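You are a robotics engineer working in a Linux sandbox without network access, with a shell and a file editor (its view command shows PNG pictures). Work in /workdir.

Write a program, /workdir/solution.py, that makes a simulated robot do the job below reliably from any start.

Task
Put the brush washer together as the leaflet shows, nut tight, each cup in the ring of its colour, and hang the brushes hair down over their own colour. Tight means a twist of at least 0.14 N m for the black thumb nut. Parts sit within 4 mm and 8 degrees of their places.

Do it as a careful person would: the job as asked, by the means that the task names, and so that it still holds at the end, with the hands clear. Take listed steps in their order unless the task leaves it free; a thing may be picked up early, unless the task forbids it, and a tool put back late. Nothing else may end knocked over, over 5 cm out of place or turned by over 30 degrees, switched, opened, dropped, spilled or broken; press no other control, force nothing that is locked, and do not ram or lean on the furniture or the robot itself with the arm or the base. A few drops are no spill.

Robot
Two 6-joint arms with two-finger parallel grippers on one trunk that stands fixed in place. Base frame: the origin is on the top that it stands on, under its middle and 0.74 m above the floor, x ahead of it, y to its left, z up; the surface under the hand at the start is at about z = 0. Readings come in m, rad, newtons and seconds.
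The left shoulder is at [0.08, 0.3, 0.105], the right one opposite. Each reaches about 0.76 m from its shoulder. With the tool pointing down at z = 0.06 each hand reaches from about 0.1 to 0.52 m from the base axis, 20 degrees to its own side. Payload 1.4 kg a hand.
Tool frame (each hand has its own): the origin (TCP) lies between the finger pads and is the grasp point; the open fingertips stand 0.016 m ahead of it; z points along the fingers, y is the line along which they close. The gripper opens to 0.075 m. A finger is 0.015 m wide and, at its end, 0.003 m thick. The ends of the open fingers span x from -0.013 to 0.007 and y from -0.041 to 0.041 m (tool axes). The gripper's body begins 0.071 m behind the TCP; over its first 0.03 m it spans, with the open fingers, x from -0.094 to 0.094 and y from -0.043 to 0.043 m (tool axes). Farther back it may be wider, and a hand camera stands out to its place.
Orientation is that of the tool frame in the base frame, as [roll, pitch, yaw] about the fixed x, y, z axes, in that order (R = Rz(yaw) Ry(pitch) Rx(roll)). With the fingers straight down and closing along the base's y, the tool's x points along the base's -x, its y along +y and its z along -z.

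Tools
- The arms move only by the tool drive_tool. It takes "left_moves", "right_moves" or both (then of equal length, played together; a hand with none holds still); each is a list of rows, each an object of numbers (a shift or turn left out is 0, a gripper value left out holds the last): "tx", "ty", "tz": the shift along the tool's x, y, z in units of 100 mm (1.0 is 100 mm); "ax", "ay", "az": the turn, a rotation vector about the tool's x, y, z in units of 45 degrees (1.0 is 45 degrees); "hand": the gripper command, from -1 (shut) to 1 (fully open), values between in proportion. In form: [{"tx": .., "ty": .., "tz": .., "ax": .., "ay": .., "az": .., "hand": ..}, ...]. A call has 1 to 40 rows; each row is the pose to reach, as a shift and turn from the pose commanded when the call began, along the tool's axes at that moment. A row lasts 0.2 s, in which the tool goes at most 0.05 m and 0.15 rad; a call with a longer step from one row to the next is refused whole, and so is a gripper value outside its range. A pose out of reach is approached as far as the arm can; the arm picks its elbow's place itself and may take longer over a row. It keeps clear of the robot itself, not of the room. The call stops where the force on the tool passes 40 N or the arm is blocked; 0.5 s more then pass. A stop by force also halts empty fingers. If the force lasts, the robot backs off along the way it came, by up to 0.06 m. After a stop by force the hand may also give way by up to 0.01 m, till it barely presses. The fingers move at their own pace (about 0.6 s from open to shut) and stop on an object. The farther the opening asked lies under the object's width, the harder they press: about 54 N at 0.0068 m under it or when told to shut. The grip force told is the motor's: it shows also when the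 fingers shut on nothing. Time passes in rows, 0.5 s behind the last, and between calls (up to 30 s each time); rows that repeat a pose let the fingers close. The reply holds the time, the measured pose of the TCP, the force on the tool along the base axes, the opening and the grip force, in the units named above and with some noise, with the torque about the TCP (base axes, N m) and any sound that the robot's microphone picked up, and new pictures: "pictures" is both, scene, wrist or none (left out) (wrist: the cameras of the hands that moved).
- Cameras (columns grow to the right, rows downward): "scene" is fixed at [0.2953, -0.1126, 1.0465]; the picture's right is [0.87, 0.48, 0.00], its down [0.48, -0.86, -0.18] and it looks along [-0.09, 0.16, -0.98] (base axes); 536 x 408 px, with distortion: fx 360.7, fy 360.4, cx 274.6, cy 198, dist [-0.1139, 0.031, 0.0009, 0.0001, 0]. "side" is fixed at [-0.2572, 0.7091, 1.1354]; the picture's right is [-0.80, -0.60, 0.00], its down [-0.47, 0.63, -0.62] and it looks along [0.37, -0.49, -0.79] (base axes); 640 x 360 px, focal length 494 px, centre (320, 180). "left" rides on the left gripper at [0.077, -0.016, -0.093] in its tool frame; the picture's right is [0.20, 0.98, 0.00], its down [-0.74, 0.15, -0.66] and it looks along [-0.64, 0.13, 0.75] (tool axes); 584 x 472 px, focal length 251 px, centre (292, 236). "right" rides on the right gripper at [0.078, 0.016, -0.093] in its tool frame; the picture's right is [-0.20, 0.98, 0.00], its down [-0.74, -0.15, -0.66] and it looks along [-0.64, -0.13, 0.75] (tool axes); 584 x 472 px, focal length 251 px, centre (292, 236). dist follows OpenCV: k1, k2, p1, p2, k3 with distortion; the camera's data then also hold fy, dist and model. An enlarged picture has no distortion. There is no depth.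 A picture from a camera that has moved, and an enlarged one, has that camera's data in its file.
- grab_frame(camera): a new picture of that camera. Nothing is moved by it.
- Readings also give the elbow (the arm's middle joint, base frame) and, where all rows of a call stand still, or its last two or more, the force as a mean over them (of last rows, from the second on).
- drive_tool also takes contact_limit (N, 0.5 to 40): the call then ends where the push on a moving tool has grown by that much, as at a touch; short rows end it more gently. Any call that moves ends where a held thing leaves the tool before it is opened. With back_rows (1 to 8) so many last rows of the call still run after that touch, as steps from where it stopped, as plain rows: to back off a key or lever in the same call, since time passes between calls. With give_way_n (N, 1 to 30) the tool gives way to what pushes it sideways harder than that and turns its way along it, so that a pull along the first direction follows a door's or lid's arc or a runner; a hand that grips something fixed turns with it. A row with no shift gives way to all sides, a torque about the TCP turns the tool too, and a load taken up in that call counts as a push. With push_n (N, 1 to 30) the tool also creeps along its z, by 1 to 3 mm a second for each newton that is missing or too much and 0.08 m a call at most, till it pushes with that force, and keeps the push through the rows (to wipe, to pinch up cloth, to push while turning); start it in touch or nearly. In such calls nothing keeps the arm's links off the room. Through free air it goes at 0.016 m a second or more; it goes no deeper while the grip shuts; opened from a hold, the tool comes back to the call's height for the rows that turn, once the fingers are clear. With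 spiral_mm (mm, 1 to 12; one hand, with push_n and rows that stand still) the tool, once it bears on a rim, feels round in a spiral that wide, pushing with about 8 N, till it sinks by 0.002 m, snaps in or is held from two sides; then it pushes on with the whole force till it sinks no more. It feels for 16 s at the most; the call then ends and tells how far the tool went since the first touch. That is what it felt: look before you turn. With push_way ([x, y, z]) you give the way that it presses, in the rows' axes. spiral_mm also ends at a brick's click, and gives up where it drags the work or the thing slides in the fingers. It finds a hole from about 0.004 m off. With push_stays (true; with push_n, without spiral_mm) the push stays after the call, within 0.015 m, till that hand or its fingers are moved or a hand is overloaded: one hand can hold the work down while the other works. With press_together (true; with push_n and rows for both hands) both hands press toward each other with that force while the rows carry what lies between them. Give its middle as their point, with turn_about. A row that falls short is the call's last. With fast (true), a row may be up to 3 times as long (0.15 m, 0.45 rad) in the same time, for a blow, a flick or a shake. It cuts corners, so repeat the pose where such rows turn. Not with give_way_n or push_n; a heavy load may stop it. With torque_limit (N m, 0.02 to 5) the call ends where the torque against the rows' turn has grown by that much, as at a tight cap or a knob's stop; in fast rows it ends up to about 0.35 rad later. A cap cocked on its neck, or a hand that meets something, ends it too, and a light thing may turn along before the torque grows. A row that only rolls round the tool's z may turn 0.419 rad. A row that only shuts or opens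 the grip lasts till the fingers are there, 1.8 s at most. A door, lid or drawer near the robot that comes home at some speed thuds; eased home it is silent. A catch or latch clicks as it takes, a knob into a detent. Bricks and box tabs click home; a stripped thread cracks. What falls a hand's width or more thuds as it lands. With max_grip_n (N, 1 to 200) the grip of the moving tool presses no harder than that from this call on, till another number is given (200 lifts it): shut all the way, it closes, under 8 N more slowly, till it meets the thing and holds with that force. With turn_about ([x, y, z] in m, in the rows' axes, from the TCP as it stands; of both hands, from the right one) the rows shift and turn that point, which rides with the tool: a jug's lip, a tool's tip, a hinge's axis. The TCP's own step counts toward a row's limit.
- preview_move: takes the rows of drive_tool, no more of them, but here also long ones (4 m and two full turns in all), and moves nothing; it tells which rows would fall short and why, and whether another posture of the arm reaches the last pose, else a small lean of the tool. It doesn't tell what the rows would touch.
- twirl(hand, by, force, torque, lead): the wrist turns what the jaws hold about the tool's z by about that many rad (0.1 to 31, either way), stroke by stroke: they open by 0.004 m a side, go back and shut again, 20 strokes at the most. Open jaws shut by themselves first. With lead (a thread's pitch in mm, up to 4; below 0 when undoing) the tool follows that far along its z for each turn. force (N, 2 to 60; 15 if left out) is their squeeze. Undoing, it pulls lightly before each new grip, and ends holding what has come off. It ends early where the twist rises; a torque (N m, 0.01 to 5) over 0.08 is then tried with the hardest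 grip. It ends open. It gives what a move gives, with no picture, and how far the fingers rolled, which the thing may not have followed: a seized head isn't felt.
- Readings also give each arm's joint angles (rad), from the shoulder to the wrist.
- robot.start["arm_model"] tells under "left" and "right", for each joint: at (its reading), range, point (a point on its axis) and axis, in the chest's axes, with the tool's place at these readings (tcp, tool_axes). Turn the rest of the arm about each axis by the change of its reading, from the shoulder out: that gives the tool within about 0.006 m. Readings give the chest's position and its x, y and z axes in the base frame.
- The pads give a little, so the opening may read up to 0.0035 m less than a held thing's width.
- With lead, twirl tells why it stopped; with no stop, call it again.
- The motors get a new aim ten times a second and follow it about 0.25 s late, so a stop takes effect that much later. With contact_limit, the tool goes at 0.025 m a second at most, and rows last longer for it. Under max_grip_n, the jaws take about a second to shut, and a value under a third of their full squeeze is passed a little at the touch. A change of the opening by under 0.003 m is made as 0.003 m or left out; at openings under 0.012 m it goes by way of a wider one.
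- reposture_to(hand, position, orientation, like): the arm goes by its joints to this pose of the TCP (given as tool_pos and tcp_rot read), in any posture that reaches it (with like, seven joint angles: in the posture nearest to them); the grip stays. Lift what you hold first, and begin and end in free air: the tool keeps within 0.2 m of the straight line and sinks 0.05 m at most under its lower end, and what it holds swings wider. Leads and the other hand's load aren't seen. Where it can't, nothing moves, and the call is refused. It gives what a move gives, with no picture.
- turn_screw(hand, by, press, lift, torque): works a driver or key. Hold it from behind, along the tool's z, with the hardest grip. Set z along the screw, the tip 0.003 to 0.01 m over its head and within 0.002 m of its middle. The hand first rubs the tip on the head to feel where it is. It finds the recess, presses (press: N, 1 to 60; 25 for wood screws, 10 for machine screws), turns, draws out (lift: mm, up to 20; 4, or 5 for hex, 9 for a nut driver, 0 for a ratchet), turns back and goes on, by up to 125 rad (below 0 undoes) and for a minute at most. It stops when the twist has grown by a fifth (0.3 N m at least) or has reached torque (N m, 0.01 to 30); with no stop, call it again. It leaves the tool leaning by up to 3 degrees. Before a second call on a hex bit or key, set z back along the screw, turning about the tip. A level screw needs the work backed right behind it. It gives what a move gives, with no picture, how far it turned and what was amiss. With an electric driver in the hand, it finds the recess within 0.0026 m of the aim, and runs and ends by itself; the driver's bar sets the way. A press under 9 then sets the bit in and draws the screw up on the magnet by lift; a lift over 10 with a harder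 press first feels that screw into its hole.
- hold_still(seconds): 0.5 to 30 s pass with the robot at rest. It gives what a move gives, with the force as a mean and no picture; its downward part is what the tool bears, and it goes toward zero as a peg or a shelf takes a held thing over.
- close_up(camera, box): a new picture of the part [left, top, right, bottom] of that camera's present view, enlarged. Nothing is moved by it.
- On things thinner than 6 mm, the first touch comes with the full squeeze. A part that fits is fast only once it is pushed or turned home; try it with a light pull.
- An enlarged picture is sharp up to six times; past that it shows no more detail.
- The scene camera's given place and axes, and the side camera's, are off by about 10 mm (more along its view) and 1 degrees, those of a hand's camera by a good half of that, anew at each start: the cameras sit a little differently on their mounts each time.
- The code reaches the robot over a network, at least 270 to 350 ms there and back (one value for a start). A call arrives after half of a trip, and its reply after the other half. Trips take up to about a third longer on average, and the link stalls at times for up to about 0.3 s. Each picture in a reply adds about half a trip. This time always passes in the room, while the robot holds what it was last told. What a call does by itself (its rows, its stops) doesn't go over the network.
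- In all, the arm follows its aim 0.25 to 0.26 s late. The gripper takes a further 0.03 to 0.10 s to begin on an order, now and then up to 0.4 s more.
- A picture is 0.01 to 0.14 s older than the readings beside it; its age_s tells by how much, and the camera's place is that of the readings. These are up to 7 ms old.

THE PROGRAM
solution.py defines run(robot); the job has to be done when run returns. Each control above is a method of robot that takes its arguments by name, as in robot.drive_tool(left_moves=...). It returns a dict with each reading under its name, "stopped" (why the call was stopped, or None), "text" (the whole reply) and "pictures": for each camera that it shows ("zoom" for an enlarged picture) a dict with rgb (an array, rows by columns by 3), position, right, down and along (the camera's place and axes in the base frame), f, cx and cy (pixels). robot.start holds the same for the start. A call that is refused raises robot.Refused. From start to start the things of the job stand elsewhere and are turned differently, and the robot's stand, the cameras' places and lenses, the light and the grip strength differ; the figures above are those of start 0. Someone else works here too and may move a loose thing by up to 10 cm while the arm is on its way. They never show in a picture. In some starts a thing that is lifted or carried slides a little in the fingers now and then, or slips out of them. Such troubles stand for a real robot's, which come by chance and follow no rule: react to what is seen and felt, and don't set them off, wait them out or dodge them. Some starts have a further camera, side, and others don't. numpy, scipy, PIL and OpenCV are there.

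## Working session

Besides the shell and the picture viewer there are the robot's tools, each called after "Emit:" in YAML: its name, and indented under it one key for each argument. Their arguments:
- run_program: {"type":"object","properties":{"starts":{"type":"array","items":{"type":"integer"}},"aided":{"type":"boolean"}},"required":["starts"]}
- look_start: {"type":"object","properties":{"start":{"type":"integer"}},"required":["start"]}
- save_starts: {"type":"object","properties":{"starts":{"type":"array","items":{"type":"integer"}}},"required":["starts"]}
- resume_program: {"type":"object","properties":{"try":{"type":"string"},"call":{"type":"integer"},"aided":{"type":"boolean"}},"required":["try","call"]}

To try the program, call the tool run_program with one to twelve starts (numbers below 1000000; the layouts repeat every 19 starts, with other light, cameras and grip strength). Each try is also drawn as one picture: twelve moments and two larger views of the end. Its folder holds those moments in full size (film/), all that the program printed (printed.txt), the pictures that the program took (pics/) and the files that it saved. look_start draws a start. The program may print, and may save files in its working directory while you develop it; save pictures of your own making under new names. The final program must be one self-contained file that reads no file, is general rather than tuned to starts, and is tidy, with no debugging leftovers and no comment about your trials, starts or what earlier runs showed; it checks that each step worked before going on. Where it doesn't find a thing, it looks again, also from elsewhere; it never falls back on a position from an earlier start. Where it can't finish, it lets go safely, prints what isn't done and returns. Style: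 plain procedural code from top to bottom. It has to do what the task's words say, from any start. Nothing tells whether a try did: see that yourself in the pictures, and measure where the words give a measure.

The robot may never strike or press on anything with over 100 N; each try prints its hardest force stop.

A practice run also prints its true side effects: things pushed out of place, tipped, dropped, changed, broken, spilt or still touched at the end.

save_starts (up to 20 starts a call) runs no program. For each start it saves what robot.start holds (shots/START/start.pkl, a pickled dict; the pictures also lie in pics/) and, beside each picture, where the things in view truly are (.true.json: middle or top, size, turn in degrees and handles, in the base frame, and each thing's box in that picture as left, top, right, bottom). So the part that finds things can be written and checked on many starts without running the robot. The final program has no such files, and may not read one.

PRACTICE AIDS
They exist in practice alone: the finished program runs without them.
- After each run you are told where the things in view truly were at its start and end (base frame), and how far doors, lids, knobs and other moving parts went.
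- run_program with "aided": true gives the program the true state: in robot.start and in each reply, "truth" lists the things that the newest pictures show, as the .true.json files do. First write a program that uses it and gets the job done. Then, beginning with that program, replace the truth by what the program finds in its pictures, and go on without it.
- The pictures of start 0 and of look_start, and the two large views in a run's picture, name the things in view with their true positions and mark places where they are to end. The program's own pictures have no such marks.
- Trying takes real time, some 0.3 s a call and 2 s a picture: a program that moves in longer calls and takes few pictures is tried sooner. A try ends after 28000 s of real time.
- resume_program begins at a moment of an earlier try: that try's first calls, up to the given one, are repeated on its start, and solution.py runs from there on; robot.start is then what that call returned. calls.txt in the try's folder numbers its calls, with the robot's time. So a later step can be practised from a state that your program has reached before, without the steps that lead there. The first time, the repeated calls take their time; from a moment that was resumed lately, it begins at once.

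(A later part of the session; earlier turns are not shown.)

```bash
cd /workdir; cat src/5b_calib.py src/7_run.py; sed -n 1,260p src/6_job.py
```

```text
# ---------------------------------------------------------------- calibration

def calibrate_camera(hand):
    """Find how the camera sits on the hand from pictures of the fingers."""
    arm, sights = ARMS[hand], []
    for opening in (0.03, WIDEST):
        width = set_fingers(hand, opening)
        view = hand_view(hand, carry(tool_pose(hand), [0, 0, -0.008]), 1.25)
        sights.append((dict(view, pose=arm["told_mount"], balls=()), dict(kind="fingers", opening=width)))
    steps = np.arange(-0.0165, 0.017, 0.0015)
    starts = [start for view, fingers in sights
              for start in scan(view, fingers, [(np.eye(4), grid_of(steps, steps, steps))], 0.001, keep=2)]
    fits = [fit(sights, start, [8, 8, 8, 0.5, 0.5, 0.5], np.eye(4), reach=2.5) for start in starts]
    seen, share = max(fits, key=lambda item: item[1])
    dev_note("fingers", hand, share, gap(np.eye(4), seen) / ([MM] * 3 + [DEG] * 3), views=sights, pose=seen)  #DEV
    if share < 0.6:
        raise Trouble(f"the {hand} camera does not show the fingers")
    arm["mount"] = np.linalg.inv(seen) @ arm["told_mount"]


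def view_postures(hand, point, distances, tilts, other_postures=()):
    """Joint angles at which the hand's camera shows the point over the fingers, clear of the other arm."""
    rng = CELL["rng"]
    R = pointing_down(rng.uniform(-np.pi, np.pi, 6000), rng.uniform(*tilts, 6000) * DEG) \
        @ spin(0, rng.uniform(-25, 25, 6000) * DEG)
    ahead = ARMS[hand]["mount"][:3, 3] + np.outer(rng.uniform(*distances, 6000), [-0.36, 0, 0.93])
    q = joints_for(hand, frame(R, point - np.einsum("nij,nj->ni", R, ahead)))
    q = q[(joint_room(q) > 0.1) & (q[:, 2] > STRETCHED) & (np.abs(q[:, 4]) < 1.3) & (np.abs(q[:, 5]) < 1.7)]
    for posture in (None, *other_postures):
        q = q[room_between_arms(hand, q, posture) > 0.055]
    return q[:200][clearances(hand, q[:200], WIDEST, floor=HEADROOM).min(1) > 0.02] if len(q) else q


def viewpoints(hand, point, count, distances=(0.2, 0.3)):
    """Some postures to look at the point from, unlike each other; none if it cannot be seen."""
    q = view_postures(hand, point, distances, (-30, 50))
    chosen = [q[length(q - READY).argmin()]] if len(q) else []
    while 0 < len(chosen) < count:
        chosen.append(q[length((q[:, None] - chosen) * [2, 2, 2, 1.5, 1, 0.7]).min(1).argmax()])
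    ordered = chosen[:1]
    for _ in chosen[1:]:
        ordered.append(min((c for c in chosen if not any(c is d for d in ordered)),
                           key=lambda c: length(c - ordered[-1])))
    return ordered


def solve_arm(hand, sightings, mount):
    """Fit joint offsets, shoulder and camera to the base as seen from several postures. Returns the worst miss."""
    arm, base = ARMS[hand], THINGS["base"]["pose"]
    q, seen = (np.array(column) for column in zip(*sightings))
    spread = np.r_[np.array([0.5, 0.5, 1, 3, 1.5, 2.5]) * DEG, [0.01] * 3, [0.0006] * 3, [0.25 * DEG] * 3,
                   0.04, 0.04, 4 * DEG]
    noise = np.r_[0.0005, 0.0005, 0.0007, [0.25 * DEG] * 3]

    def unpack(x):
        x = x * spread
        return x[:6], SHOULDERS[hand] + x[6:9], mount @ nudge(x[9:15]), base @ nudge([*x[15:17], 0, 0, 0, x[17]])

    def misses(x):
        offsets, origin, camera, pose = unpack(x)
        at_ready = links(READY + offsets)[3][:3, 3] + origin - links(READY)[3][:3, 3] - SHOULDERS[hand]
        return np.r_[(gap(pose, shifted(links(q + offsets)[3], origin) @ camera @ seen) / noise).ravel(),
                     x, at_ready / 0.004]

    solution = least_squares(misses, np.zeros(len(spread)), max_nfev=30)
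    arm["offsets"], arm["origin"], arm["mount"], pose = unpack(solution.x)
    note_pose("base", pose)
    dev_note("solve", hand, len(q), np.abs(solution.fun[:6 * len(q)]).max(), arm["offsets"] / DEG, (arm["origin"] - SHOULDERS[hand]) / MM, solution.x[9:15], pose[:2, 3] / MM)  #DEV
    return np.abs(solution.fun[:6 * len(q)]).max()


def calibrate_arm(hand):
    """Look at the base from several sides to learn where the tool truly is at given readings."""
    arm, base = ARMS[hand], THINGS["base"]
    mount, sightings = arm["mount"], []
    arm.update(offsets=np.zeros(6), origin=SHOULDERS[hand])
    try:
        postures = viewpoints(hand, base["pose"][:3, 3], 5)
        if not postures:
            raise Trouble(f"the {hand} camera cannot be brought over the base")
        for q in postures:
            travel(hand, q)
            view = hand_view(hand, base["pose"][:3, 3], 1.3)
            reach = 0.06 if len(sightings) < 2 else 0.03
            steps = np.arange(-reach, reach + 1e-6, 0.004)
            trials = [(turned_about(base["pose"], base["pose"][:3, 3], turn * DEG),
                       grid_of(steps, steps, np.arange(-2, 3) * reach / 4)) for turn in (-6, 0, 6)]
            pose = search(view, "base", trials, 0.004, [15, 15, 15, 5, 5, 5])[1]
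            if pose is None:
                raise Trouble("the base is not where it was")
            pose = fit([(view, base)], pose, [15, 15, 15, 5, 5, 5], reach=2)[0]
            sightings.append((arm["q"], np.linalg.inv(view["pose"]) @ pose))
            if solve_arm(hand, sightings, mount) > 5:
                raise Trouble("the views of the base do not agree")
    except Trouble:
        arm.update(offsets=np.zeros(6), origin=SHOULDERS[hand], mount=mount)
        raise


def steps_left():
    """What is still to do, in the leaflet's order: (what in words, function, thing)."""
    steps = []
    for name, thing in THINGS.items():
        if thing["host"] and not thing["seated"]:
            steps.append((f"fit in the {name}", fit_in, name))
        if name == "nut" and not CELL["tight"]:
            steps.append(("tighten the nut", tighten, name))
    return steps


def attempt(words, step, *arguments):
    """Do a step, and say so if it does not work. Returns whether it did."""
    try:
        step(*arguments)
        return True
    except (Trouble, ValueError, IndexError) as trouble:
        print(f"Trying to {words}: {trouble}.")
        dev_trouble(arguments[-1] if arguments else "", trouble)  #DEV
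        return False


def take_step(step, name):
    for hand in HANDS:
        if ARMS[hand]["watches"]:
            rest(hand)
    if THINGS["base"]["lost"]:
        find("base")
    step(name)


def assemble():
    """Work at the first step that is left until none is, or until one has been tried too often."""
    tried = []
    while steps_left() and tried.count(steps_left()[0]) < 12:
        words, step, name = steps_left()[0]
        tried.append((words, step, name))
        dev_mark(words)  #DEV
        attempt(words, take_step, step, name)


def clear_hands():
    """Put down what is still held, and take the arms out of the way."""
    for hand in HANDS:
        for step in (lay_down, lay_down, lower_and_let_go):
            if ARMS[hand]["holds"]:
                attempt("put down what is held", step, hand, ARMS[hand]["holds"])
    for hand in HANDS * 2:
        attempt(f"rest the {hand} arm", rest, hand)


def run(robot):
    start_up(robot)
    if any(attempt("get to know the table", prepare) for _ in range(3)):
        assemble()
    clear_hands()
    print("Not done: " + ", ".join(words for words, *_ in steps_left()) if steps_left() else "All done.")
# ---------------------------------------------------------------- looking round

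def rest(hand):
    """Take the arm out of the way; the other goes first if it bars the way."""
    arm = ARMS[hand]
    if np.abs(arm["q"] - RESTS[hand]).max() > 0.1:
        if arm["watches"] and room_between_arms(hand, np.linspace(arm["q"], RESTS[hand], 30)).min() < 0:
            arm["watches"] = False
            rest(other_hand(hand))
        travel(hand, RESTS[hand])


def work_with(hand):
    """Make room for this hand."""
    rest(other_hand(hand))


def survey():
    """Find all things with the scene camera, whose height is taken from the size of the base."""
    for hand in HANDS:
        rest(hand)
    for thing in THINGS.values():
        thing["pose"] = None
    CELL["rack"] = []
    view = scene_view()
    base = search_table(view, "base", unknown_height=True)
    if base is not None:
        view["pose"] = CELL["scene"] = along_sight(view, view["pose"], base[:3, 3], 0.0)
    THINGS["leaflet"]["pose"] = find_leaflet(view)
    find_missing(view)


def find_missing(view):
    """Look in a view of the whole table for the things that have not been found yet."""
    for kind in ("base", "cup", "grid", "hanger", "brush", "post", "nut"):
        for name, thing in THINGS.items():
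            if thing["kind"] == kind and thing["pose"] is None:
                thing["pose"] = search_table(view, name)
        if kind == "brush":
            note_rack()
    note_area()
    dev_survey(view)  #DEV


def tie_frames(hand):
    """Make the scene camera agree with the left arm on where the base is, and the right arm with both."""
    rest(hand)
    base = THINGS["base"]["pose"]
    seen = search_table(scene_view(base[:3, 3]), "base")
    if seen is None or length((base - seen)[:2, 3]) > 0.05 or abs(gap(seen, base)[5]) > 8 * DEG:
        return
    dev_note("align", gap(seen, base) / ([MM] * 3 + [DEG] * 3))  #DEV
    if hand == "left":
        change = level(base) @ np.linalg.inv(level(seen))
        CELL["scene"] = change @ CELL["scene"]
        CELL["rack"] = [(change @ at, *shape) for at, *shape in CELL["rack"]]
        for name, thing in THINGS.items():
            if name != "base" and thing["pose"] is not None:
                thing["pose"] = change @ thing["pose"]
    else:
        arm, change = ARMS[hand], level(seen) @ np.linalg.inv(level(base))
        arm["origin"] = carry(change, arm["origin"])
        arm["offsets"][0] += heading(change[:3, 0])
        note_pose("base", change @ base)


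def looks_round(near):
    """Pictures of the free hands' cameras, of one part of the table after another."""
    spots = grid_of([0.17, 0.32, 0.47], [-0.25, -0.05, 0.15, 0.33, 0.5], [0.0])
    for spot in [near * [1, 1, 0], *spots[length(spots - near).argsort()]]:
        for hand in sorted(HANDS, key=lambda hand: length(spot - SHOULDERS[hand])):
            postures = [] if ARMS[hand]["holds"] else viewpoints(hand, spot, 1, (0.22, 0.35))
            if postures:
                work_with(hand)
                travel(hand, postures[0], WIDEST)
                yield hand_view(hand)
                break


def looks_from_above(near):
    """Pictures of the scene camera with the arms out of the way: of the part round a point, then of all."""
    for hand in HANDS:
        rest(hand)
    yield scene_view(near)
    yield scene_view()


def find(name):
    """Look for a thing that is not where it was; from close by first, if the view from above has misled."""
    thing = THINGS[name]
    last = thing["pose"] if thing["pose"] is not None else thing["last"]
    near = np.array([0.3, 0.2, 0.0]) if last is None else last[:3, 3] * [1, 1, 0]
    for looks in (looks_from_above, looks_round)[::-1 if len(thing["failed"]) % 3 == 2 else 1]:
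        for view in looks(near):
            pose = search_table(view, name)
            if pose is not None:
                note_pose(name, pose)
                thing["lost"] = False
                dev_seen(name, pose, pose)  #DEV
                return
            thing["fell"] = name != "base" and last is not None
    raise Trouble(f"the {name} is nowhere to be seen")


def look_at(hand, name, view=None):
    """Take the thing's pose from the hand's camera. Returns how far it is from where it was thought to be."""
    thing = THINGS[name]
    before = thing["pose"]
    margin = grid_of([-0.02, 0.02], [-0.02, 0.02], [0.0])[:, None]
    pose = search_near(view or framed_view(hand, np.vstack(body_of(thing["kind"], before) + margin), 2), name)
    if pose is None:
        thing["lost"] = True
        raise Trouble(f"the {name} is not where it was")
    note_pose(name, pose)
    dev_seen(name, before, pose)  #DEV
    return length(gap(before, pose) * [1, 1, 1, 0, 0, 0]) + 0.06 * length(gap(before, pose)[3:])


def grip_pivot(hand):
    """Frame at the grip, in the tool's: z along the held thing, y across the fingers."""
    arm = ARMS[hand]
    axis, origin = arm["grip"][:3, 2], arm["grip"][:3, 3]
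    across = np.cross([0, 1, 0], axis) / length(np.cross([0, 1, 0], axis))
    pads = np.array([0, 0, 0.008])
    return frame(np.array([across, np.cross(axis, across), axis]).T, origin + axis * (axis @ (pads - origin)))


def look_in_hand(hand, views, spread):
    """Take from the pictures how the held thing sits in the fingers.

    spread: by how many mm it may be off at the grip: along the fingers, across them and along its axis.
    """
    arm, tool = ARMS[hand], tool_pose(hand)
    thing = THINGS[arm["holds"]]
    sights, solids = [(view, thing) for view in views], known_solids([arm["holds"]])
    if thing["kind"] == "post" and arm["width"] < 0.016:  # it has rolled onto two flats
        arm["grip"] = arm["grip"] @ frame(spin(2, (heading(arm["grip"][1, :3]) % (60 * DEG)) - 30 * DEG))
    pivot, held = tool @ grip_pivot(hand), tool @ arm["grip"]
    steps, across = np.arange(-0.012, 0.0121, 0.0015), np.arange(-4, 5) * 0.0015 if spread[1] > 2 else [0.0]
    spread = [*spread, 0.7 * spread[1] ** 0.5, 3, GRIPS[thing["kind"]]["twist"]]
    pose, share = fit(sights, held, spread, pivot, solids, reach=4)
    if share < 0.75:
        turns = [spin(1, turn * DEG) for turn in range(-24, 25, 3)]
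        turns += [spin(2, turn * DEG) for turn in range(-56, 57, 4) if thing["kind"] == "hanger"]
        shifts = grid_of(steps, across, steps) @ pivot[:3, :3].T
        trials = [(pivot @ frame(turn) @ np.linalg.inv(pivot) @ held, shifts) for turn in turns]
        for start in [start for view in views for start in scan(view, thing, trials, 0.0015, keep=2)]:
            other = fit(sights, start, spread, pivot, solids)
            if other[1] > share + 0.1:
                pose, share = other
    dev_held(hand, views, pose, share, gap(pivot, pose @ np.linalg.inv(held) @ pivot))  #DEV
    if share > 0.4:
        arm["grip"] = np.linalg.inv(tool) @ pose


# ---------------------------------------------------------------- taking and setting down

def check_hold(hand):
    """Raise if the thing has left the fingers."""
    arm = ARMS[hand]
    name = arm["holds"]
    if name and arm["squeeze"] < 3:
        take_readings(CELL["robot"].hold_still(seconds=1.0))
    if name and arm["width"] < 0.55 * GRIPS[THINGS[name]["kind"]]["width"] * MM:
        THINGS[name].update(last=tool_pose(hand) @ arm["grip"], lost=True, fell=True)
        arm["holds"] = None
        dev_note("SLIP", name, THINGS[name]["last"][:3, 3] / MM)  #DEV
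        raise Trouble(f"the {name} has slipped out of the fingers")


def pick(hand, name, grip):
    arm, thing = ARMS[hand], THINGS[name]
    sizes = GRIPS[thing["kind"]]
    work_with(hand)
    tool = thing["pose"] @ np.linalg.inv(grip)
    thing["failed"].append((hand, tool))
    travel(hand, joints_for(hand, raised(tool, HOVER)), sizes["open"] * MM)
    off = look_at(hand, name)
    if 0.01 < off <= 0.02:
        slide(hand, raised(thing["pose"] @ np.linalg.inv(grip), HOVER))
        off = look_at(hand, name)
    if off > 0.02:
        thing["failed"].pop()
        raise Trouble(f"the {name} has been moved")
    tool = thing["pose"] @ np.linalg.inv(grip)
    slide(hand, raised(tool, 0.7 * HOVER))
    settle(hand, tool, (2, 2, 2.5))
    if tool_pose(hand)[2, 3] > tool[2, 3] + 0.005:
        slide(hand, raised(tool, HOVER))
        raise Trouble(f"the fingers met something on their way down to the {name}")
    width = set_fingers(hand, 0, sizes["force"])
    dev_note("gripped", name, hand, width / MM, gap(tool, tool_pose(hand)) / ([MM] * 3 + [DEG] * 3), "tilt/lean", np.arcsin(tool[2, :2]) / DEG)  #DEV
    if not -4.5 < width / MM - sizes["width"] < 2:
        set_fingers(hand, sizes["open"] * MM)
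        slide(hand, raised(tool, HOVER))
        raise Trouble(f"the fingers have not got the {name}")
    arm.update(holds=name, grip=np.linalg.inv(tool_pose(hand)) @ thing["pose"])
    arm["grip"] = shifted(arm["grip"], [0, -grip_pivot(hand)[1, 3], 0])
    thing.update(pose=None, fell=False, seated=False, failed=[], jams=0)
    free = shifted(tool, 0.012 * UP)
    follow(hand, [*straight_line(hand, tool_pose(hand), free), *straight_line(hand, free, raised(tool, HOVER), 0.012)])
    check_hold(hand)
    look_in_hand(hand, [framed_view(hand, body_of(thing["kind"], tool_pose(hand) @ arm["grip"]))], (2, 0.4, 2))


def let_go(hand):
    """Open the fingers a little and draw them clear of the thing."""
    arm = ARMS[hand]
    thing = THINGS[arm["holds"]]
    thing["pose"], arm["holds"] = tool_pose(hand) @ arm["grip"], None
    set_fingers(hand, min(WIDEST, (GRIPS[thing["kind"]]["width"] + 11) * MM))
    draw_clear(hand)


def lay_down(hand, name):
    """Set the held thing on the table, to take it anew."""
    work_with(hand)
    tool, pose = relay_spot(hand, name, seat_of(name))
    travel(hand, joints_for(hand, shifted(tool, HOVER * UP)))
    slide(hand, shifted(tool, 0.012 * UP))
    stays_over = lower_to(hand, shifted(tool, -0.002 * UP))
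    dev_note("laid", name, gap(tool, tool_pose(hand)) / ([MM] * 3 + [DEG] * 3))  #DEV
    if stays_over > 0.012:
        slide(hand, shifted(tool, HOVER * UP))
        CELL["felt"].append(tube(0, 30, 0, 30, frame(p=pose[:3, 3] * [1, 1, 0])))
        raise Trouble("something lies on the spot")
    let_go(hand)
    THINGS[name].update(pose=pose, fell=True)
    look_at(hand, name)


def lower_and_let_go(hand, name):
    """Set the held thing on whatever is right under it."""
    tool = tool_pose(hand)
    height = lowest_point(THINGS[name]["kind"], tool @ ARMS[hand]["grip"])
    path = straight_line(hand, tool, shifted(tool, -height * UP))
    follow(hand, [ARMS[hand]["q"], *path[joint_room(path) > 0]], contact_limit=8)
    let_go(hand)


def seat_of(name):
    thing = THINGS[name]
    return THINGS[thing["host"]]["pose"] @ thing["seat"]


def place_watcher(hand, name, home, views):
    """Bring the other hand's camera to where it sees the held thing and its seat, from a side that the views lack."""
    arm, watcher, kind = ARMS[hand], other_hand(hand), THINGS[name]["kind"]
    entry, base = carry(seat_of(name), GRIPS[kind]["depth"] * MM * UP), THINGS["base"]["pose"]
    spots = np.vstack([carry(tool_pose(hand) @ arm["grip"], np.array(BULK[kind])[:12, :3] * MM), [entry] * 4])
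    edge = carry(base, circle(85, 12, "any", 12)[:, :3] * MM)
    balls = robot_balls(hand, arm["q"], hand_balls(hand, arm["width"]))
    solids = known_solids([name, THINGS[name]["host"]])
    postures = view_postures(watcher, (entry + base[:3, 3]) / 2, (0.26, 0.52), (0, 75), [joints_for(hand, home)])
    scores, ways = np.zeros(len(postures)), np.zeros((len(postures), 3))
    for k, q in enumerate(postures):
        tool = tool_pose(watcher, q)
        lens = dict(CELL["lenses"][watcher], pose=tool @ ARMS[watcher]["mount"])
        eye, fingers = lens["pose"][:3, 3], placed_balls(tool, hand_balls(watcher, WIDEST - 0.01, camera=False))
        seen = [in_picture(lens, project(lens, points)) & ~hidden(points, eye, in_the_way, np.r_[balls, fingers])
```

```bash
cd /workdir; sed -n 261,575p src/6_job.py; cat dev/harness.py
```

```text
                for points, in_the_way in ((spots, solids), (edge, []))]
        ways[k] = unit(eye - entry)
        scores[k] = (seen[0].mean() * seen[1].mean() * np.clip(0.4 + 1.5 * ways[k, 2], 0, 1)
                     * (1 - 0.08 * length(q - ARMS[watcher]["q"])))
    if views:
        scores *= np.abs(np.sin(heading(ways) - heading(views[-1]["pose"][:3, 3] - entry)))
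    else:
        scores *= (scores * np.abs(np.sin(heading(ways)[:, None] - heading(ways)))).max(1, initial=0) ** 0.5
    dev_note("watcher", len(postures), scores.max(initial=0))  #DEV
    if scores.max(initial=0) > 0.1:
        travel(watcher, postures[scores.argmax()], WIDEST)
        ARMS[watcher]["watches"] = True


def watcher_view(hand, points):
    """A picture of the watching hand's camera, whose place is taken from the washer in it; None if that fails."""
    watcher, base = other_hand(hand), THINGS["base"]
    if not ARMS[watcher]["watches"]:
        return None
    view = framed_view(watcher, np.vstack([points, carry(base["pose"], circle(80, 12, "any", 8)[:, :3] * MM)]))
    seen = search_near(view, "base", loose=True)
    if seen is None:
        return None
    dev_note("watched", DEV["best"][2], gap(base["pose"], seen) / ([MM] * 3 + [DEG] * 3))  #DEV
    return dict(view, pose=base["pose"] @ np.linalg.inv(seen) @ view["pose"])


def own_view(hand, point):
    """A picture of the working hand's camera, from which the washer's pose is taken; None if it is not in it."""
    view = hand_view(hand, point, 1.15)
    seen = search_near(view, "base")
    if seen is None or length(gap(THINGS["base"]["pose"], seen)[3:]) > 5 * DEG:
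        return None
    dev_seen("base", THINGS["base"]["pose"], seen)  #DEV
    note_pose("base", seen)
    return view


def sight_seat(hand, name, home):
    """Look at the washer and the held thing together, from two sides if possible."""
    arm, thing, tool = ARMS[hand], THINGS[name], tool_pose(hand)
    thing["pose"] = tool @ arm["grip"]
    try:
        middle = (seat_of(name)[:3, 3] + THINGS["base"]["pose"][:3, 3] + 2 * tool[:3, 3]) / 4
        own = None if thing["kind"] == "brush" else own_view(hand, middle)  # over a brush the fingers hide the washer
        views = [own] if own else []
        for count in range(3):
            if len(views) < 2 and (count or not ARMS[other_hand(hand)]["watches"]):
                place_watcher(hand, name, home, views)
            if len(views) < 2:
                views += filter(None, [watcher_view(hand, body_of(thing["kind"], thing["pose"]))])
        if not views:
            THINGS["base"]["lost"] = True
            raise Trouble("the washer is not where it was")
        grip_point = (tool @ grip_pivot(hand))[:3, 3]
        close = [framed_view(hand, body_of(thing["kind"], thing["pose"]))] if own else []
        look_in_hand(hand, views + close, (2, 1, 2) if own else (5, 5, 4))
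        thing["pose"] = tool @ arm["grip"]
        if thing["host"] != "base":
            refit_part(thing["host"], views)
        if not own:  # what seems a shift in the fingers is one between arm and washer
            shift = (grip_point - (tool @ grip_pivot(hand))[:3, 3]) * [1, 1, 0]
            arm["grip"] = np.linalg.inv(tool) @ shifted(thing["pose"], shift)
            note_pose("base", shifted(THINGS["base"]["pose"], shift))
    finally:
        thing["pose"] = None


def refit_part(name, views):
    """Take from the views how a seated part stands within its play."""
    part = THINGS[name]
    fits = [fit([(view, part) for view in views], part["pose"] @ frame(spin(2, turn * DEG)),
                [1.5, 1.5, 1, 0.5, 0.5, 3], solids=known_solids([name]), reach=4)
            for turn in ((0, -5, 5, -10) if part["kind"] == "hanger" else [0])]
    pose, share = max(fits, key=lambda item: item[1])
    dev_checked(views, name, pose, share, np.r_[(pose - part["pose"])[:3, 3], gap(part["pose"], pose)[5]])  #DEV
    if share > 0.5:
        part["pose"] = pose


def bring_over_seat(hand, name):
    """Hold the thing just over its seat. Returns the tool's pose with the thing home."""
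    arm, depth = ARMS[hand], GRIPS[THINGS[name]["kind"]]["depth"] * MM
    tool = best_seat_pose(hand, name, seat_of(name), arm["grip"])[1]
    turn = np.linalg.inv(seat_of(name)) @ tool @ arm["grip"]
    work_with(hand)
    travel(hand, joints_for(hand, within_reach(hand, shifted(tool, (depth + 0.02) * UP))))
    for allowed in (1, 1, 1.4, 2, 3):
        sight_seat(hand, name, tool)
        check_hold(hand)
        tool = level(seat_of(name), seat_of(name)[2, 3]) @ turn @ np.linalg.inv(arm["grip"])
        above = shifted(tool, (depth + 0.005) * UP)
        off = gap(tool_pose(hand) @ arm["grip"], above @ arm["grip"])
        dev_note("over", name, off / ([MM] * 3 + [DEG] * 3))  #DEV
        if length(off[:2]) > 0.02 or length(off[3:]) > 12 * DEG:
            raise Trouble(f"the {name} is far from its seat")
        if (room_between_arms(hand, joints_for(hand, np.array([above, tool]))) < 0.04).any():
            travel(other_hand(hand), RESTS[other_hand(hand)])
        if length(off[:2]) < 0.002 * allowed and abs(off[2]) < 0.005 * allowed and length(off[3:]) < 2.5 * DEG * allowed:
            return tool
        settle(hand, within_reach(hand, above), (1.2, 1.2, 2.5))
    raise Trouble(f"the {name} does not come to rest over its seat")


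def insert(hand, name):
    """Lower the held thing into its seat, trying round about where it does not go in, and let go of it."""
    kind = THINGS[name]["kind"]
    depth = GRIPS[kind]["depth"] * MM
    aim = tool = bring_over_seat(hand, name)
    seat = (tool @ ARMS[hand]["grip"])[:3, 3]
    tries = [(spin(2, 2.4 * k)[:, 0] * 0.7 * (k + 1.5) ** 0.5 * MM, (k % 3 - 1) * 2.5 * DEG * (GRIPS[kind]["turns"] < 10))
             for k in range(14)]
    for stage, height in enumerate((*np.arange(depth - 0.01, 0.004, -0.015), -0.003)):
        while lower_to(hand, shifted(aim, height * UP)) > 0.0058:
            lifted = (tool_pose(hand)[2, 3] - tool[2, 3] + 0.004) * UP
            dev_note("blocked", name, height / MM, (tool_pose(hand) - tool)[:3, 3] / MM, np.array(DEV["reply"][hand + "_ft_force"]))  #DEV
            if not tries or kind == "grid" and 0.012 < lifted[2] < depth - 0.002:  # halfway in, it must be askew
                slide(hand, within_reach(hand, shifted(tool, (depth + 0.015) * UP)))
                raise Trouble(f"the {name} does not go into its seat")
            above, (aside, turn) = shifted(aim, lifted), tries.pop(0)
            aim = shifted(turned_about(tool, seat, turn), aside)
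            follow(hand, [*straight_line(hand, tool_pose(hand), above, 0.003), joints_for(hand, shifted(aim, lifted))])
        if kind == "brush" and stage == 1:
            aside = true_hanger(name)
            aim, tool = shifted(aim, aside), shifted(tool, aside)
            slide(hand, shifted(aim, height * UP), 0.003)
    dev_note("lowered", name, (tool_pose(hand) - tool)[:3, 3] / MM, np.array(DEV["reply"][hand + "_ft_force"]))  #DEV
    let_go(hand)
    check_seated(hand, name)


def true_hanger(brush):
    """The hanger has play on its post. Returns the shift of a brush in its hole that turns it square over the cups."""
    hanger, before = THINGS["hanger"], seat_of(brush)
    twist = gap(hanger["pose"], THINGS["base"]["pose"])[5]
    dev_note("twist", twist / DEG)  #DEV
    hanger["pose"] = hanger["pose"] @ frame(spin(2, twist))
    return (seat_of(brush) - before)[:3, 3] * [1, 1, 0]


def lower_to(hand, goal):
    """Go down to the goal. Returns by how much the tool stays over it."""
    slide(hand, goal, 0.004)
    check_hold(hand)
    return tool_pose(hand)[2, 3] - goal[2, 3]


def is_seated(name, views):
    """Whether the views show the thing in its seat; a brush hangs with more play, and one good view of it will do."""
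    thing, seat = THINGS[name], seat_of(name)
    trials, steps = [(views, seat, 0.45)], np.arange(-4, 5) * 0.002
    if thing["kind"] == "brush":
        trials += [([view], start, 0.65) for view in views
                   for start in scan(view, thing, [(seat, grid_of(steps, steps, [0.0]))], 0.002, keep=1)]
    for some, start, enough in trials:
        pose, share = fit([(view, thing) for view in some], start, [2] * 5 + [3 * (GRIPS[thing["kind"]]["turns"] < 10)],
                          solids=known_solids([name]), reach=4)
        off = np.r_[pose[:3, 3] - start[:3, 3], np.arccos(min(1, pose[2, 2]))]
        dev_checked(some, name, pose, share, off)  #DEV
        if share > enough and length(off[:3]) < 0.004 and off[3] < 7 * DEG:
            return True
    return False


def check_seated(hand, name):
    """See that the thing is in its seat: from where the hands are, and if in doubt from other sides too."""
    thing = THINGS[name]
    thing.update(pose=seat_of(name), seated=False)
    middle = core_of(thing["kind"], thing["pose"])
    views = [own_view(hand, middle), watcher_view(hand, body_of(thing["kind"], thing["pose"]))]
    seated = is_seated(name, [view for view in views if view])
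    if not seated:
        work_with(hand)
        for q in viewpoints(hand, middle / [1, 1, 2], 3, (0.22, 0.32)):
            if not seated:
                travel(hand, q, WIDEST)
                thing["pose"] = seat_of(name)
                seated = is_seated(name, [view for view in [own_view(hand, middle)] if view])
    thing.update(pose=seat_of(name), seated=seated, lost=not seated, fell=not seated)
    if not seated:
        raise Trouble(f"the {name} is not in its seat")


def fit_in(name):
    """Take a thing to its seat, or to a spot from which it can be taken there."""
    thing, hand = THINGS[name], holder_of(name)
    if name == "nut":
        thing["seat"] = NUT_SET
    if hand is None:
        if thing["lost"] or thing["pose"] is None:
            find(name)
        worth, hand, grip = best_grasp(name, thing["pose"], seat_of(name))
        if worth < DETOUR:
            by_way_of_table = best_grasp(name, thing["pose"], None)
            if DETOUR * by_way_of_table[0] > worth:
                _, hand, grip = by_way_of_table
        if hand is None:
            thing["lost"] = True
            raise Trouble(f"no hand can take the {name}")
        pick(hand, name, grip)
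    dev_mark("holding " + name)  #DEV
    if thing["jams"] < 3 and best_seat_pose(hand, name, seat_of(name), ARMS[hand]["grip"])[0] > 0:
        thing["jams"] += 1
        insert(hand, name)
    else:
        lay_down(hand, name)


def holder_of(name):
    return next((hand for hand in HANDS if ARMS[hand]["holds"] == name), None)


def turn_nut(hand, stroke):
    """Grip the nut, turn it through the stroke and go back. Returns the turn, and whether the twist ended it."""
    arm, sizes = ARMS[hand], GRIPS["nut"]
    path = joints_for(hand, stroke)
    gripped = abs(set_fingers(hand, 0, sizes["force"]) / MM - sizes["width"]) < 4
    stop = gripped and follow(hand, path[1:], torque_limit=NUT_TWIST)
    reached = length(path - arm["q"]).argmin()
    dev_note("stroke", reached, len(path), stop, np.array(DEV["reply"][hand + "_moment"]) * 10, np.array(DEV["reply"][hand + "_ft_force"]), (tool_pose(hand) - stroke[reached])[:3, 3] / MM)  #DEV
    set_fingers(hand, sizes["open"] * MM)
    if not gripped:
        slide(hand, within_reach(hand, shifted(stroke[0], 0.04 * UP)))
        check_seated(hand, "nut")
        raise Trouble("the fingers have not got the nut")
    if stop:
        renew_aim(hand)
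    follow(hand, [*path[reached:0:-2], path[0]], fast=True)
    return abs(gap(stroke[0], stroke[reached])[5]), bool(stop) and "torque" in stop


def tighten(name):
    """Run the nut down its thread until it twice resists the full twist from the start of a stroke."""
    nut = THINGS[name]
    hand, stroke = best_stroke(THINGS["hanger"]["pose"] @ NUT_HOME)
    work_with(hand)
    planned = seat_of(name)
    ARMS[hand]["grip"] = np.linalg.inv(stroke[0]) @ planned
    travel(hand, joints_for(hand, within_reach(hand, shifted(stroke[0], 0.04 * UP))), GRIPS["nut"]["open"] * MM)
    if look_at(hand, "base") > 0.02:
        raise Trouble("the washer has been moved")
    stroke = shifted(stroke, (seat_of(name) - planned)[:3, 3])
    settle(hand, stroke[0], (1.5, 1.5, 2.5))
    firm = turned = 0
    while firm < 2 and turned < 60:
        turn, twisted = turn_nut(hand, stroke)
        firm, turned = (firm + 1) * (twisted and turn < 0.4), turned + max(turn, 0.5)
        nut["seat"] = frame(p=np.maximum(nut["seat"][:3, 3] - NUT_PITCH * turn / (2 * np.pi) * UP, NUT_HOME[:3, 3]))
    dev_note("turned", turned)  #DEV
    slide(hand, within_reach(hand, shifted(stroke[0], 0.04 * UP)))
    if firm < 2:
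        raise Trouble("the nut does not get tight")
    nut["seat"] = NUT_HOME
    check_seated(hand, name)
    CELL["tight"] = True


# ---------------------------------------------------------------- the job

def start_up(robot):
    cv2.setNumThreads(1)
    pictures = robot.start["pictures"]
    CELL.update(robot=robot, rng=np.random.default_rng(0), rack=[], felt=[], area=np.zeros((1, 3)), tight=False,
                scene=camera_pose(pictures["scene"]),
                lenses={camera: lens_of(picture) for camera, picture in pictures.items()})
    for hand in HANDS:
        ARMS[hand] = dict(offsets=np.zeros(6), origin=SHOULDERS[hand], holds=None, grip=None, watches=False)
    take_readings(robot.start)
    for hand in HANDS:
        mount = np.linalg.inv(tool_pose(hand)) @ camera_pose(pictures[hand])
        ARMS[hand].update(told_mount=mount, mount=mount)
        forget_aim(hand)

    def add(name, kind, colour=None, host=None, seat=None):
        THINGS[name] = dict(kind=kind, colour=colour, host=host, seat=seat, pose=None, last=None,
                            lost=False, fell=False, seated=False, failed=[], jams=0)

    add("leaflet", "leaflet")
    add("base", "base")
    for k, colour in enumerate(COLOURS):
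        add(f"{colour} cup", "cup", colour, "base", around(k, 52) @ frame(p=[0, 0, 0.012]))
    for k, colour in enumerate(COLOURS):
        add(f"grid for the {colour} cup", "grid", None, "base", around(k, 52) @ frame(p=[0, 0, 0.016]))
    add("post", "post", None, "base", frame(p=[0, 0, 0.012]))
    add("hanger", "hanger", None, "post", frame(p=[0, 0, 0.094]))
    add("nut", "nut", None, "hanger", NUT_SET)
    for k, colour in enumerate(COLOURS):
        for which, side in zip(("first", "second"), (-1, 1) if k < 2 else (1, -1)):
            add(f"{which} {colour} brush", "brush", colour, "hanger", around(k, 52) @ frame(p=[0, side * 0.015, -0.0615]))


def calibrate(hand):
    work_with(hand)
    if THINGS["base"]["pose"] is None or THINGS["base"]["lost"]:
        find("base")
    THINGS["base"]["lost"] = True
    calibrate_camera(hand)
    calibrate_arm(hand)
    THINGS["base"]["lost"] = False


def prepare():
    survey()
    for hand in HANDS:
        if not any(attempt(f"calibrate the {hand} arm", calibrate, hand) for _ in range(4)):
            raise Trouble(f"the {hand} arm is not calibrated")
        if any(thing["host"] and thing["pose"] is None for thing in THINGS.values()):
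            find_missing(scene_view())  # the resting arm may have covered them
        tie_frames(hand)




# ================================================================ dev harness
import pickle, time, json, os, traceback
np.set_printoptions(precision=1, suppress=True, linewidth=220)
DEV = dict(n=0, truth=[], clock=0, pics=0)
_log = open('log.txt', 'a', buffering=1)
def log(*a): print(f"[{DEV['n']} {DEV['clock']:.0f}s cpu{time.process_time():.0f}]", *[f'{x:.2f}' if isinstance(x, (float, np.floating)) else x for x in a], file=_log)
class Proxy:
    def __init__(s, r): s.r = r; s.start = r.start; s.Refused = r.Refused
    def __getattr__(s, k):
        def f(**kw):
            try: r = getattr(s.r, k)(**kw)
            except s.Refused as e:
                DEV['n'] += 1; log('REFUSED', k, e); raise
            DEV['n'] += 1; DEV['clock'] = r.get('clock', DEV['clock']); DEV['reply'] = r
            assert DEV['n'] < 4000
            if r.get('truth'): DEV['truth'] = r['truth']; print(json.dumps([DEV['n'], r['truth']]), file=open('truth.txt', 'a'))
            print(DEV['n'], k, {a: (len(b) if a.endswith('moves') else b) for a, b in kw.items()}, '\n', r.get('text'), file=open('replies.txt', 'a'))
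            return r
        return f
def dev_true(name, pose, raw=0):
    th = THINGS[name]; mid = dict(base=18, cup=22.5, grid=27, post=63, hanger=10, nut=8, brush=85)[th['kind']]
    c = carry(pose, mid * MM * UP); key = th['kind']
    T = [t for t in DEV['truth'] if key in t['name'].split()[-1] and (not th['colour'] or th['colour'] in t['name'])]
    if not T: return ''
    if key == 'hanger': c = carry(pose, 14 * MM * UP); P = [np.array(t['handles'][0]) for t in T]
    else: P = [np.array(t['centre']) for t in T]
    k = np.argmin([length(p - c) for p in P]); return (c - P[k], T[k]['tilt']) if raw else f"err{(c - P[k]) / MM} tilt{T[k]['tilt']}"
def dev_draw(view, items, tag):
    im = view['image'].clip(0, 255).astype(np.uint8)[:, :, ::-1].copy()
    for thing, pose in items:
        P = outline(view, thing, pose); u, n, off, st = nearest_edges(view, P, 2.5); hid = hidden(P[:, :3], view['pose'][:3, 3], [], view['balls'])
        for p, o, s, h in zip(u, off, st, hid):
            if np.abs(p).max() < 5000: cv2.circle(im, tuple(np.round((p - .5) * 8).astype(int).tolist()), 8, (255, 0, 255) if h else (0, 255, 0) if s > .035 and abs(o) < 1.3 else (0, 0, 255), -1, cv2.LINE_AA, 3)
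    cv2.putText(im, f"{DEV['n']} {tag}", (4, 16), 0, .55, (0, 255, 255), 1)
    cv2.imwrite(f"v{DEV['n']:04d}_{tag.replace(' ', '_')}.jpg", im)
def dev_keep(view, tag, **more):
    pickle.dump(dict(view=dict(view, image=view['image'].round().clip(0, 255).astype(np.uint8), slopes={}), ARMS=ARMS, THINGS=THINGS, rack=CELL['rack'], **more), open(f"s{DEV['n']:04d}_{tag.replace(' ', '_')}.pkl", 'wb'))
def dev_reply(hand, reply):
    if reply['stopped'] or np.abs(ARMS[hand]['aim'] - ARMS[hand]['q']).max() > 0.06 or 'sound' in reply['text'] or 'out of reach' in reply['text']:
        log('  stop', hand, reply['stopped'], 'F', np.array(reply[hand + '_ft_force']), 'lag', (ARMS[hand]['aim'] - ARMS[hand]['q']) * 1e3, [l for l in reply['text'].split('\n') if 'sound' in l or 'out of reach' in l])
def dev_candidate(view, name, pose, share):
    DEV['view'] = view; print(DEV['n'], name, round(share, 2), pose[:3, 3] / MM, file=open('cands.txt', 'a'))
    if DEV.get('best', (0, 0, 0))[:2] != (DEV['n'], name) or share > DEV['best'][2]: DEV['best'] = (DEV['n'], name, share)
def dev_note(*a, **k):
    log(*a)
    if a[0] == 'fingers': dev_draw(k['views'][0][0], [(k['views'][0][1], k['pose'])], 'fingers')
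    if a[0] == 'solve': dev_draw(DEV['view'], [], 'solve')
def dev_survey(view):
    dev_draw(view, [(t, t['pose']) for t in THINGS.values() if t['pose'] is not None], 'survey'); dev_keep(view, 'survey')
    log('survey missing', [n for n, t in THINGS.items() if t['pose'] is None])
def dev_seen(name, before, pose):
    log('seen', name, DEV['best'][2], 'moved', (pose - before)[:3, 3] / MM, gap(before, pose)[3:] / DEG, dev_true(name, pose))
    dev_draw(DEV['view'], [(THINGS[name], pose)], 'seen ' + name); dev_keep(DEV['view'], 'seen', name=name, before=before, pose=pose, truth=DEV['truth'])
def dev_rel(name, pose):
    a, b = dev_true(name, pose, 1), dev_true('base', THINGS['base']['pose'], 1)
    return '' if a == '' or b == '' else f'rel{(a[0] - b[0]) / MM} tilt{a[1]}'
def dev_held(hand, views, pose, share, g):
    name = ARMS[hand]['holds']
    log('held', name, len(views), share, g / ([MM] * 3 + [DEG] * 3), dev_rel(name, pose), 'mytilt', np.arccos(min(1, pose[2, 2])) / DEG)
    b = THINGS['base']
    for k, view in enumerate(views): dev_draw(view, [(THINGS[name], pose)] + [(b, b['pose'])] * (len(views) > 1), f'held{k} ' + name); dev_keep(view, f'held{k}', name=name, hand=hand, pose=pose, truth=DEV['truth'])
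def dev_checked(views, name, pose, share, off):
    log('checked', name, len(views), share, off / ([MM] * 3 + [DEG]), dev_rel(name, pose))
    for k, view in enumerate(views): dev_draw(view, [(THINGS[name], pose)], f'check{k} ' + name); dev_keep(view, f'check{k}', name=name, pose=pose, truth=DEV['truth'])
def dev_trouble(name, trouble):
    name = str(name)
    log('TROUBLE', name, trouble)
    if not isinstance(trouble, Trouble): log(traceback.format_exc())
    if 'view' in DEV: dev_draw(DEV['view'], [(t, t['pose']) for t in THINGS.values() if t['pose'] is not None and t['kind'] != 'leaflet'], 'trouble'); dev_keep(DEV['view'], 'trouble', name=name)
    DEV['troubles'] = DEV.get('troubles', 0) + 1
    if DEV['troubles'] > MAXTROUBLE: raise SystemError('too many troubles')
def dev_mark(tag):
    log('MARK', tag)
    pickle.dump((DEV['n'], ARMS, THINGS, {k: v for k, v in CELL.items() if k != 'robot'}), open(f"ck{DEV['n']:04d}.pkl", 'wb'))
    if STOP and STOP in tag: raise SystemError('stop at ' + tag)
def dev_post(*a): print("   post colour", np.round(a, 2).tolist(), file=open("cands.txt", "a"))
def dev_nut(hand):
    dev_mark('nut over stud'); raise SystemError('nut')
_run = run
def run(robot):
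    robot = Proxy(robot)
    try:
        if not RESUME: return _run(robot)
        import glob
        here = np.r_[[angles(frame(Rotation.from_euler('xyz', robot.start[h + '_tcp_rot']).as_matrix(), robot.start[h + '_tool_pos'] - SHOULDERS[h])) for h in HANDS]]
        def far(f):
            a = pickle.load(open(f, 'rb'))[1]; return np.abs(here - [a[h]['q'] for h in HANDS]).sum()
        f = min(sorted(glob.glob('/workdir/runs/' + RESUME + '/ck*.pkl'))[::-1], key=far); log('resume', f, far(f) * 1e3)
        DEV['n'], a, t, c = pickle.load(open(f, 'rb')); robot.start.setdefault('pictures', {}); [robot.start['pictures'].setdefault(cam, dict(rgb=np.zeros((2, 2, 3)), f=1, cx=1, cy=1, right=[1, 0, 0], down=[0, 1, 0], along=[0, 0, 1], position=[0, 0, 0])) for cam in ('scene', 'left', 'right')]; [a[h].setdefault('told_mount', nudge(dict(left=[0.07751, -0.0161, -0.09337, -0.59918, -0.48836, 1.30371], right=[0.0776, 0.01614, -0.09269, -0.51459, -0.63262, 1.68974])[h])) for h in HANDS]; start_up(robot); fresh = {n: dict(host=x['host'], seat=x['seat']) for n, x in THINGS.items()}; [t[n].update(x) for n, x in fresh.items()]; [a[h].setdefault(k, v) for h in HANDS for k, v in ARMS[h].items()]; [t[n].setdefault(k, v) for n in t for k, v in THINGS[n].items()]; ARMS.update(a); THINGS.update(t); CELL.update(c, robot=robot); cv2.setNumThreads(1)
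        if 'resumed' in globals(): return resumed(robot)
        assemble(); print('left', [s[0] for s in steps_left()])
        clear_hands()
    except SystemError as e: print('END', e); log('END', e)
    except Exception: log(traceback.format_exc()); print(traceback.format_exc()[-600:])
    finally: log('finished')
```

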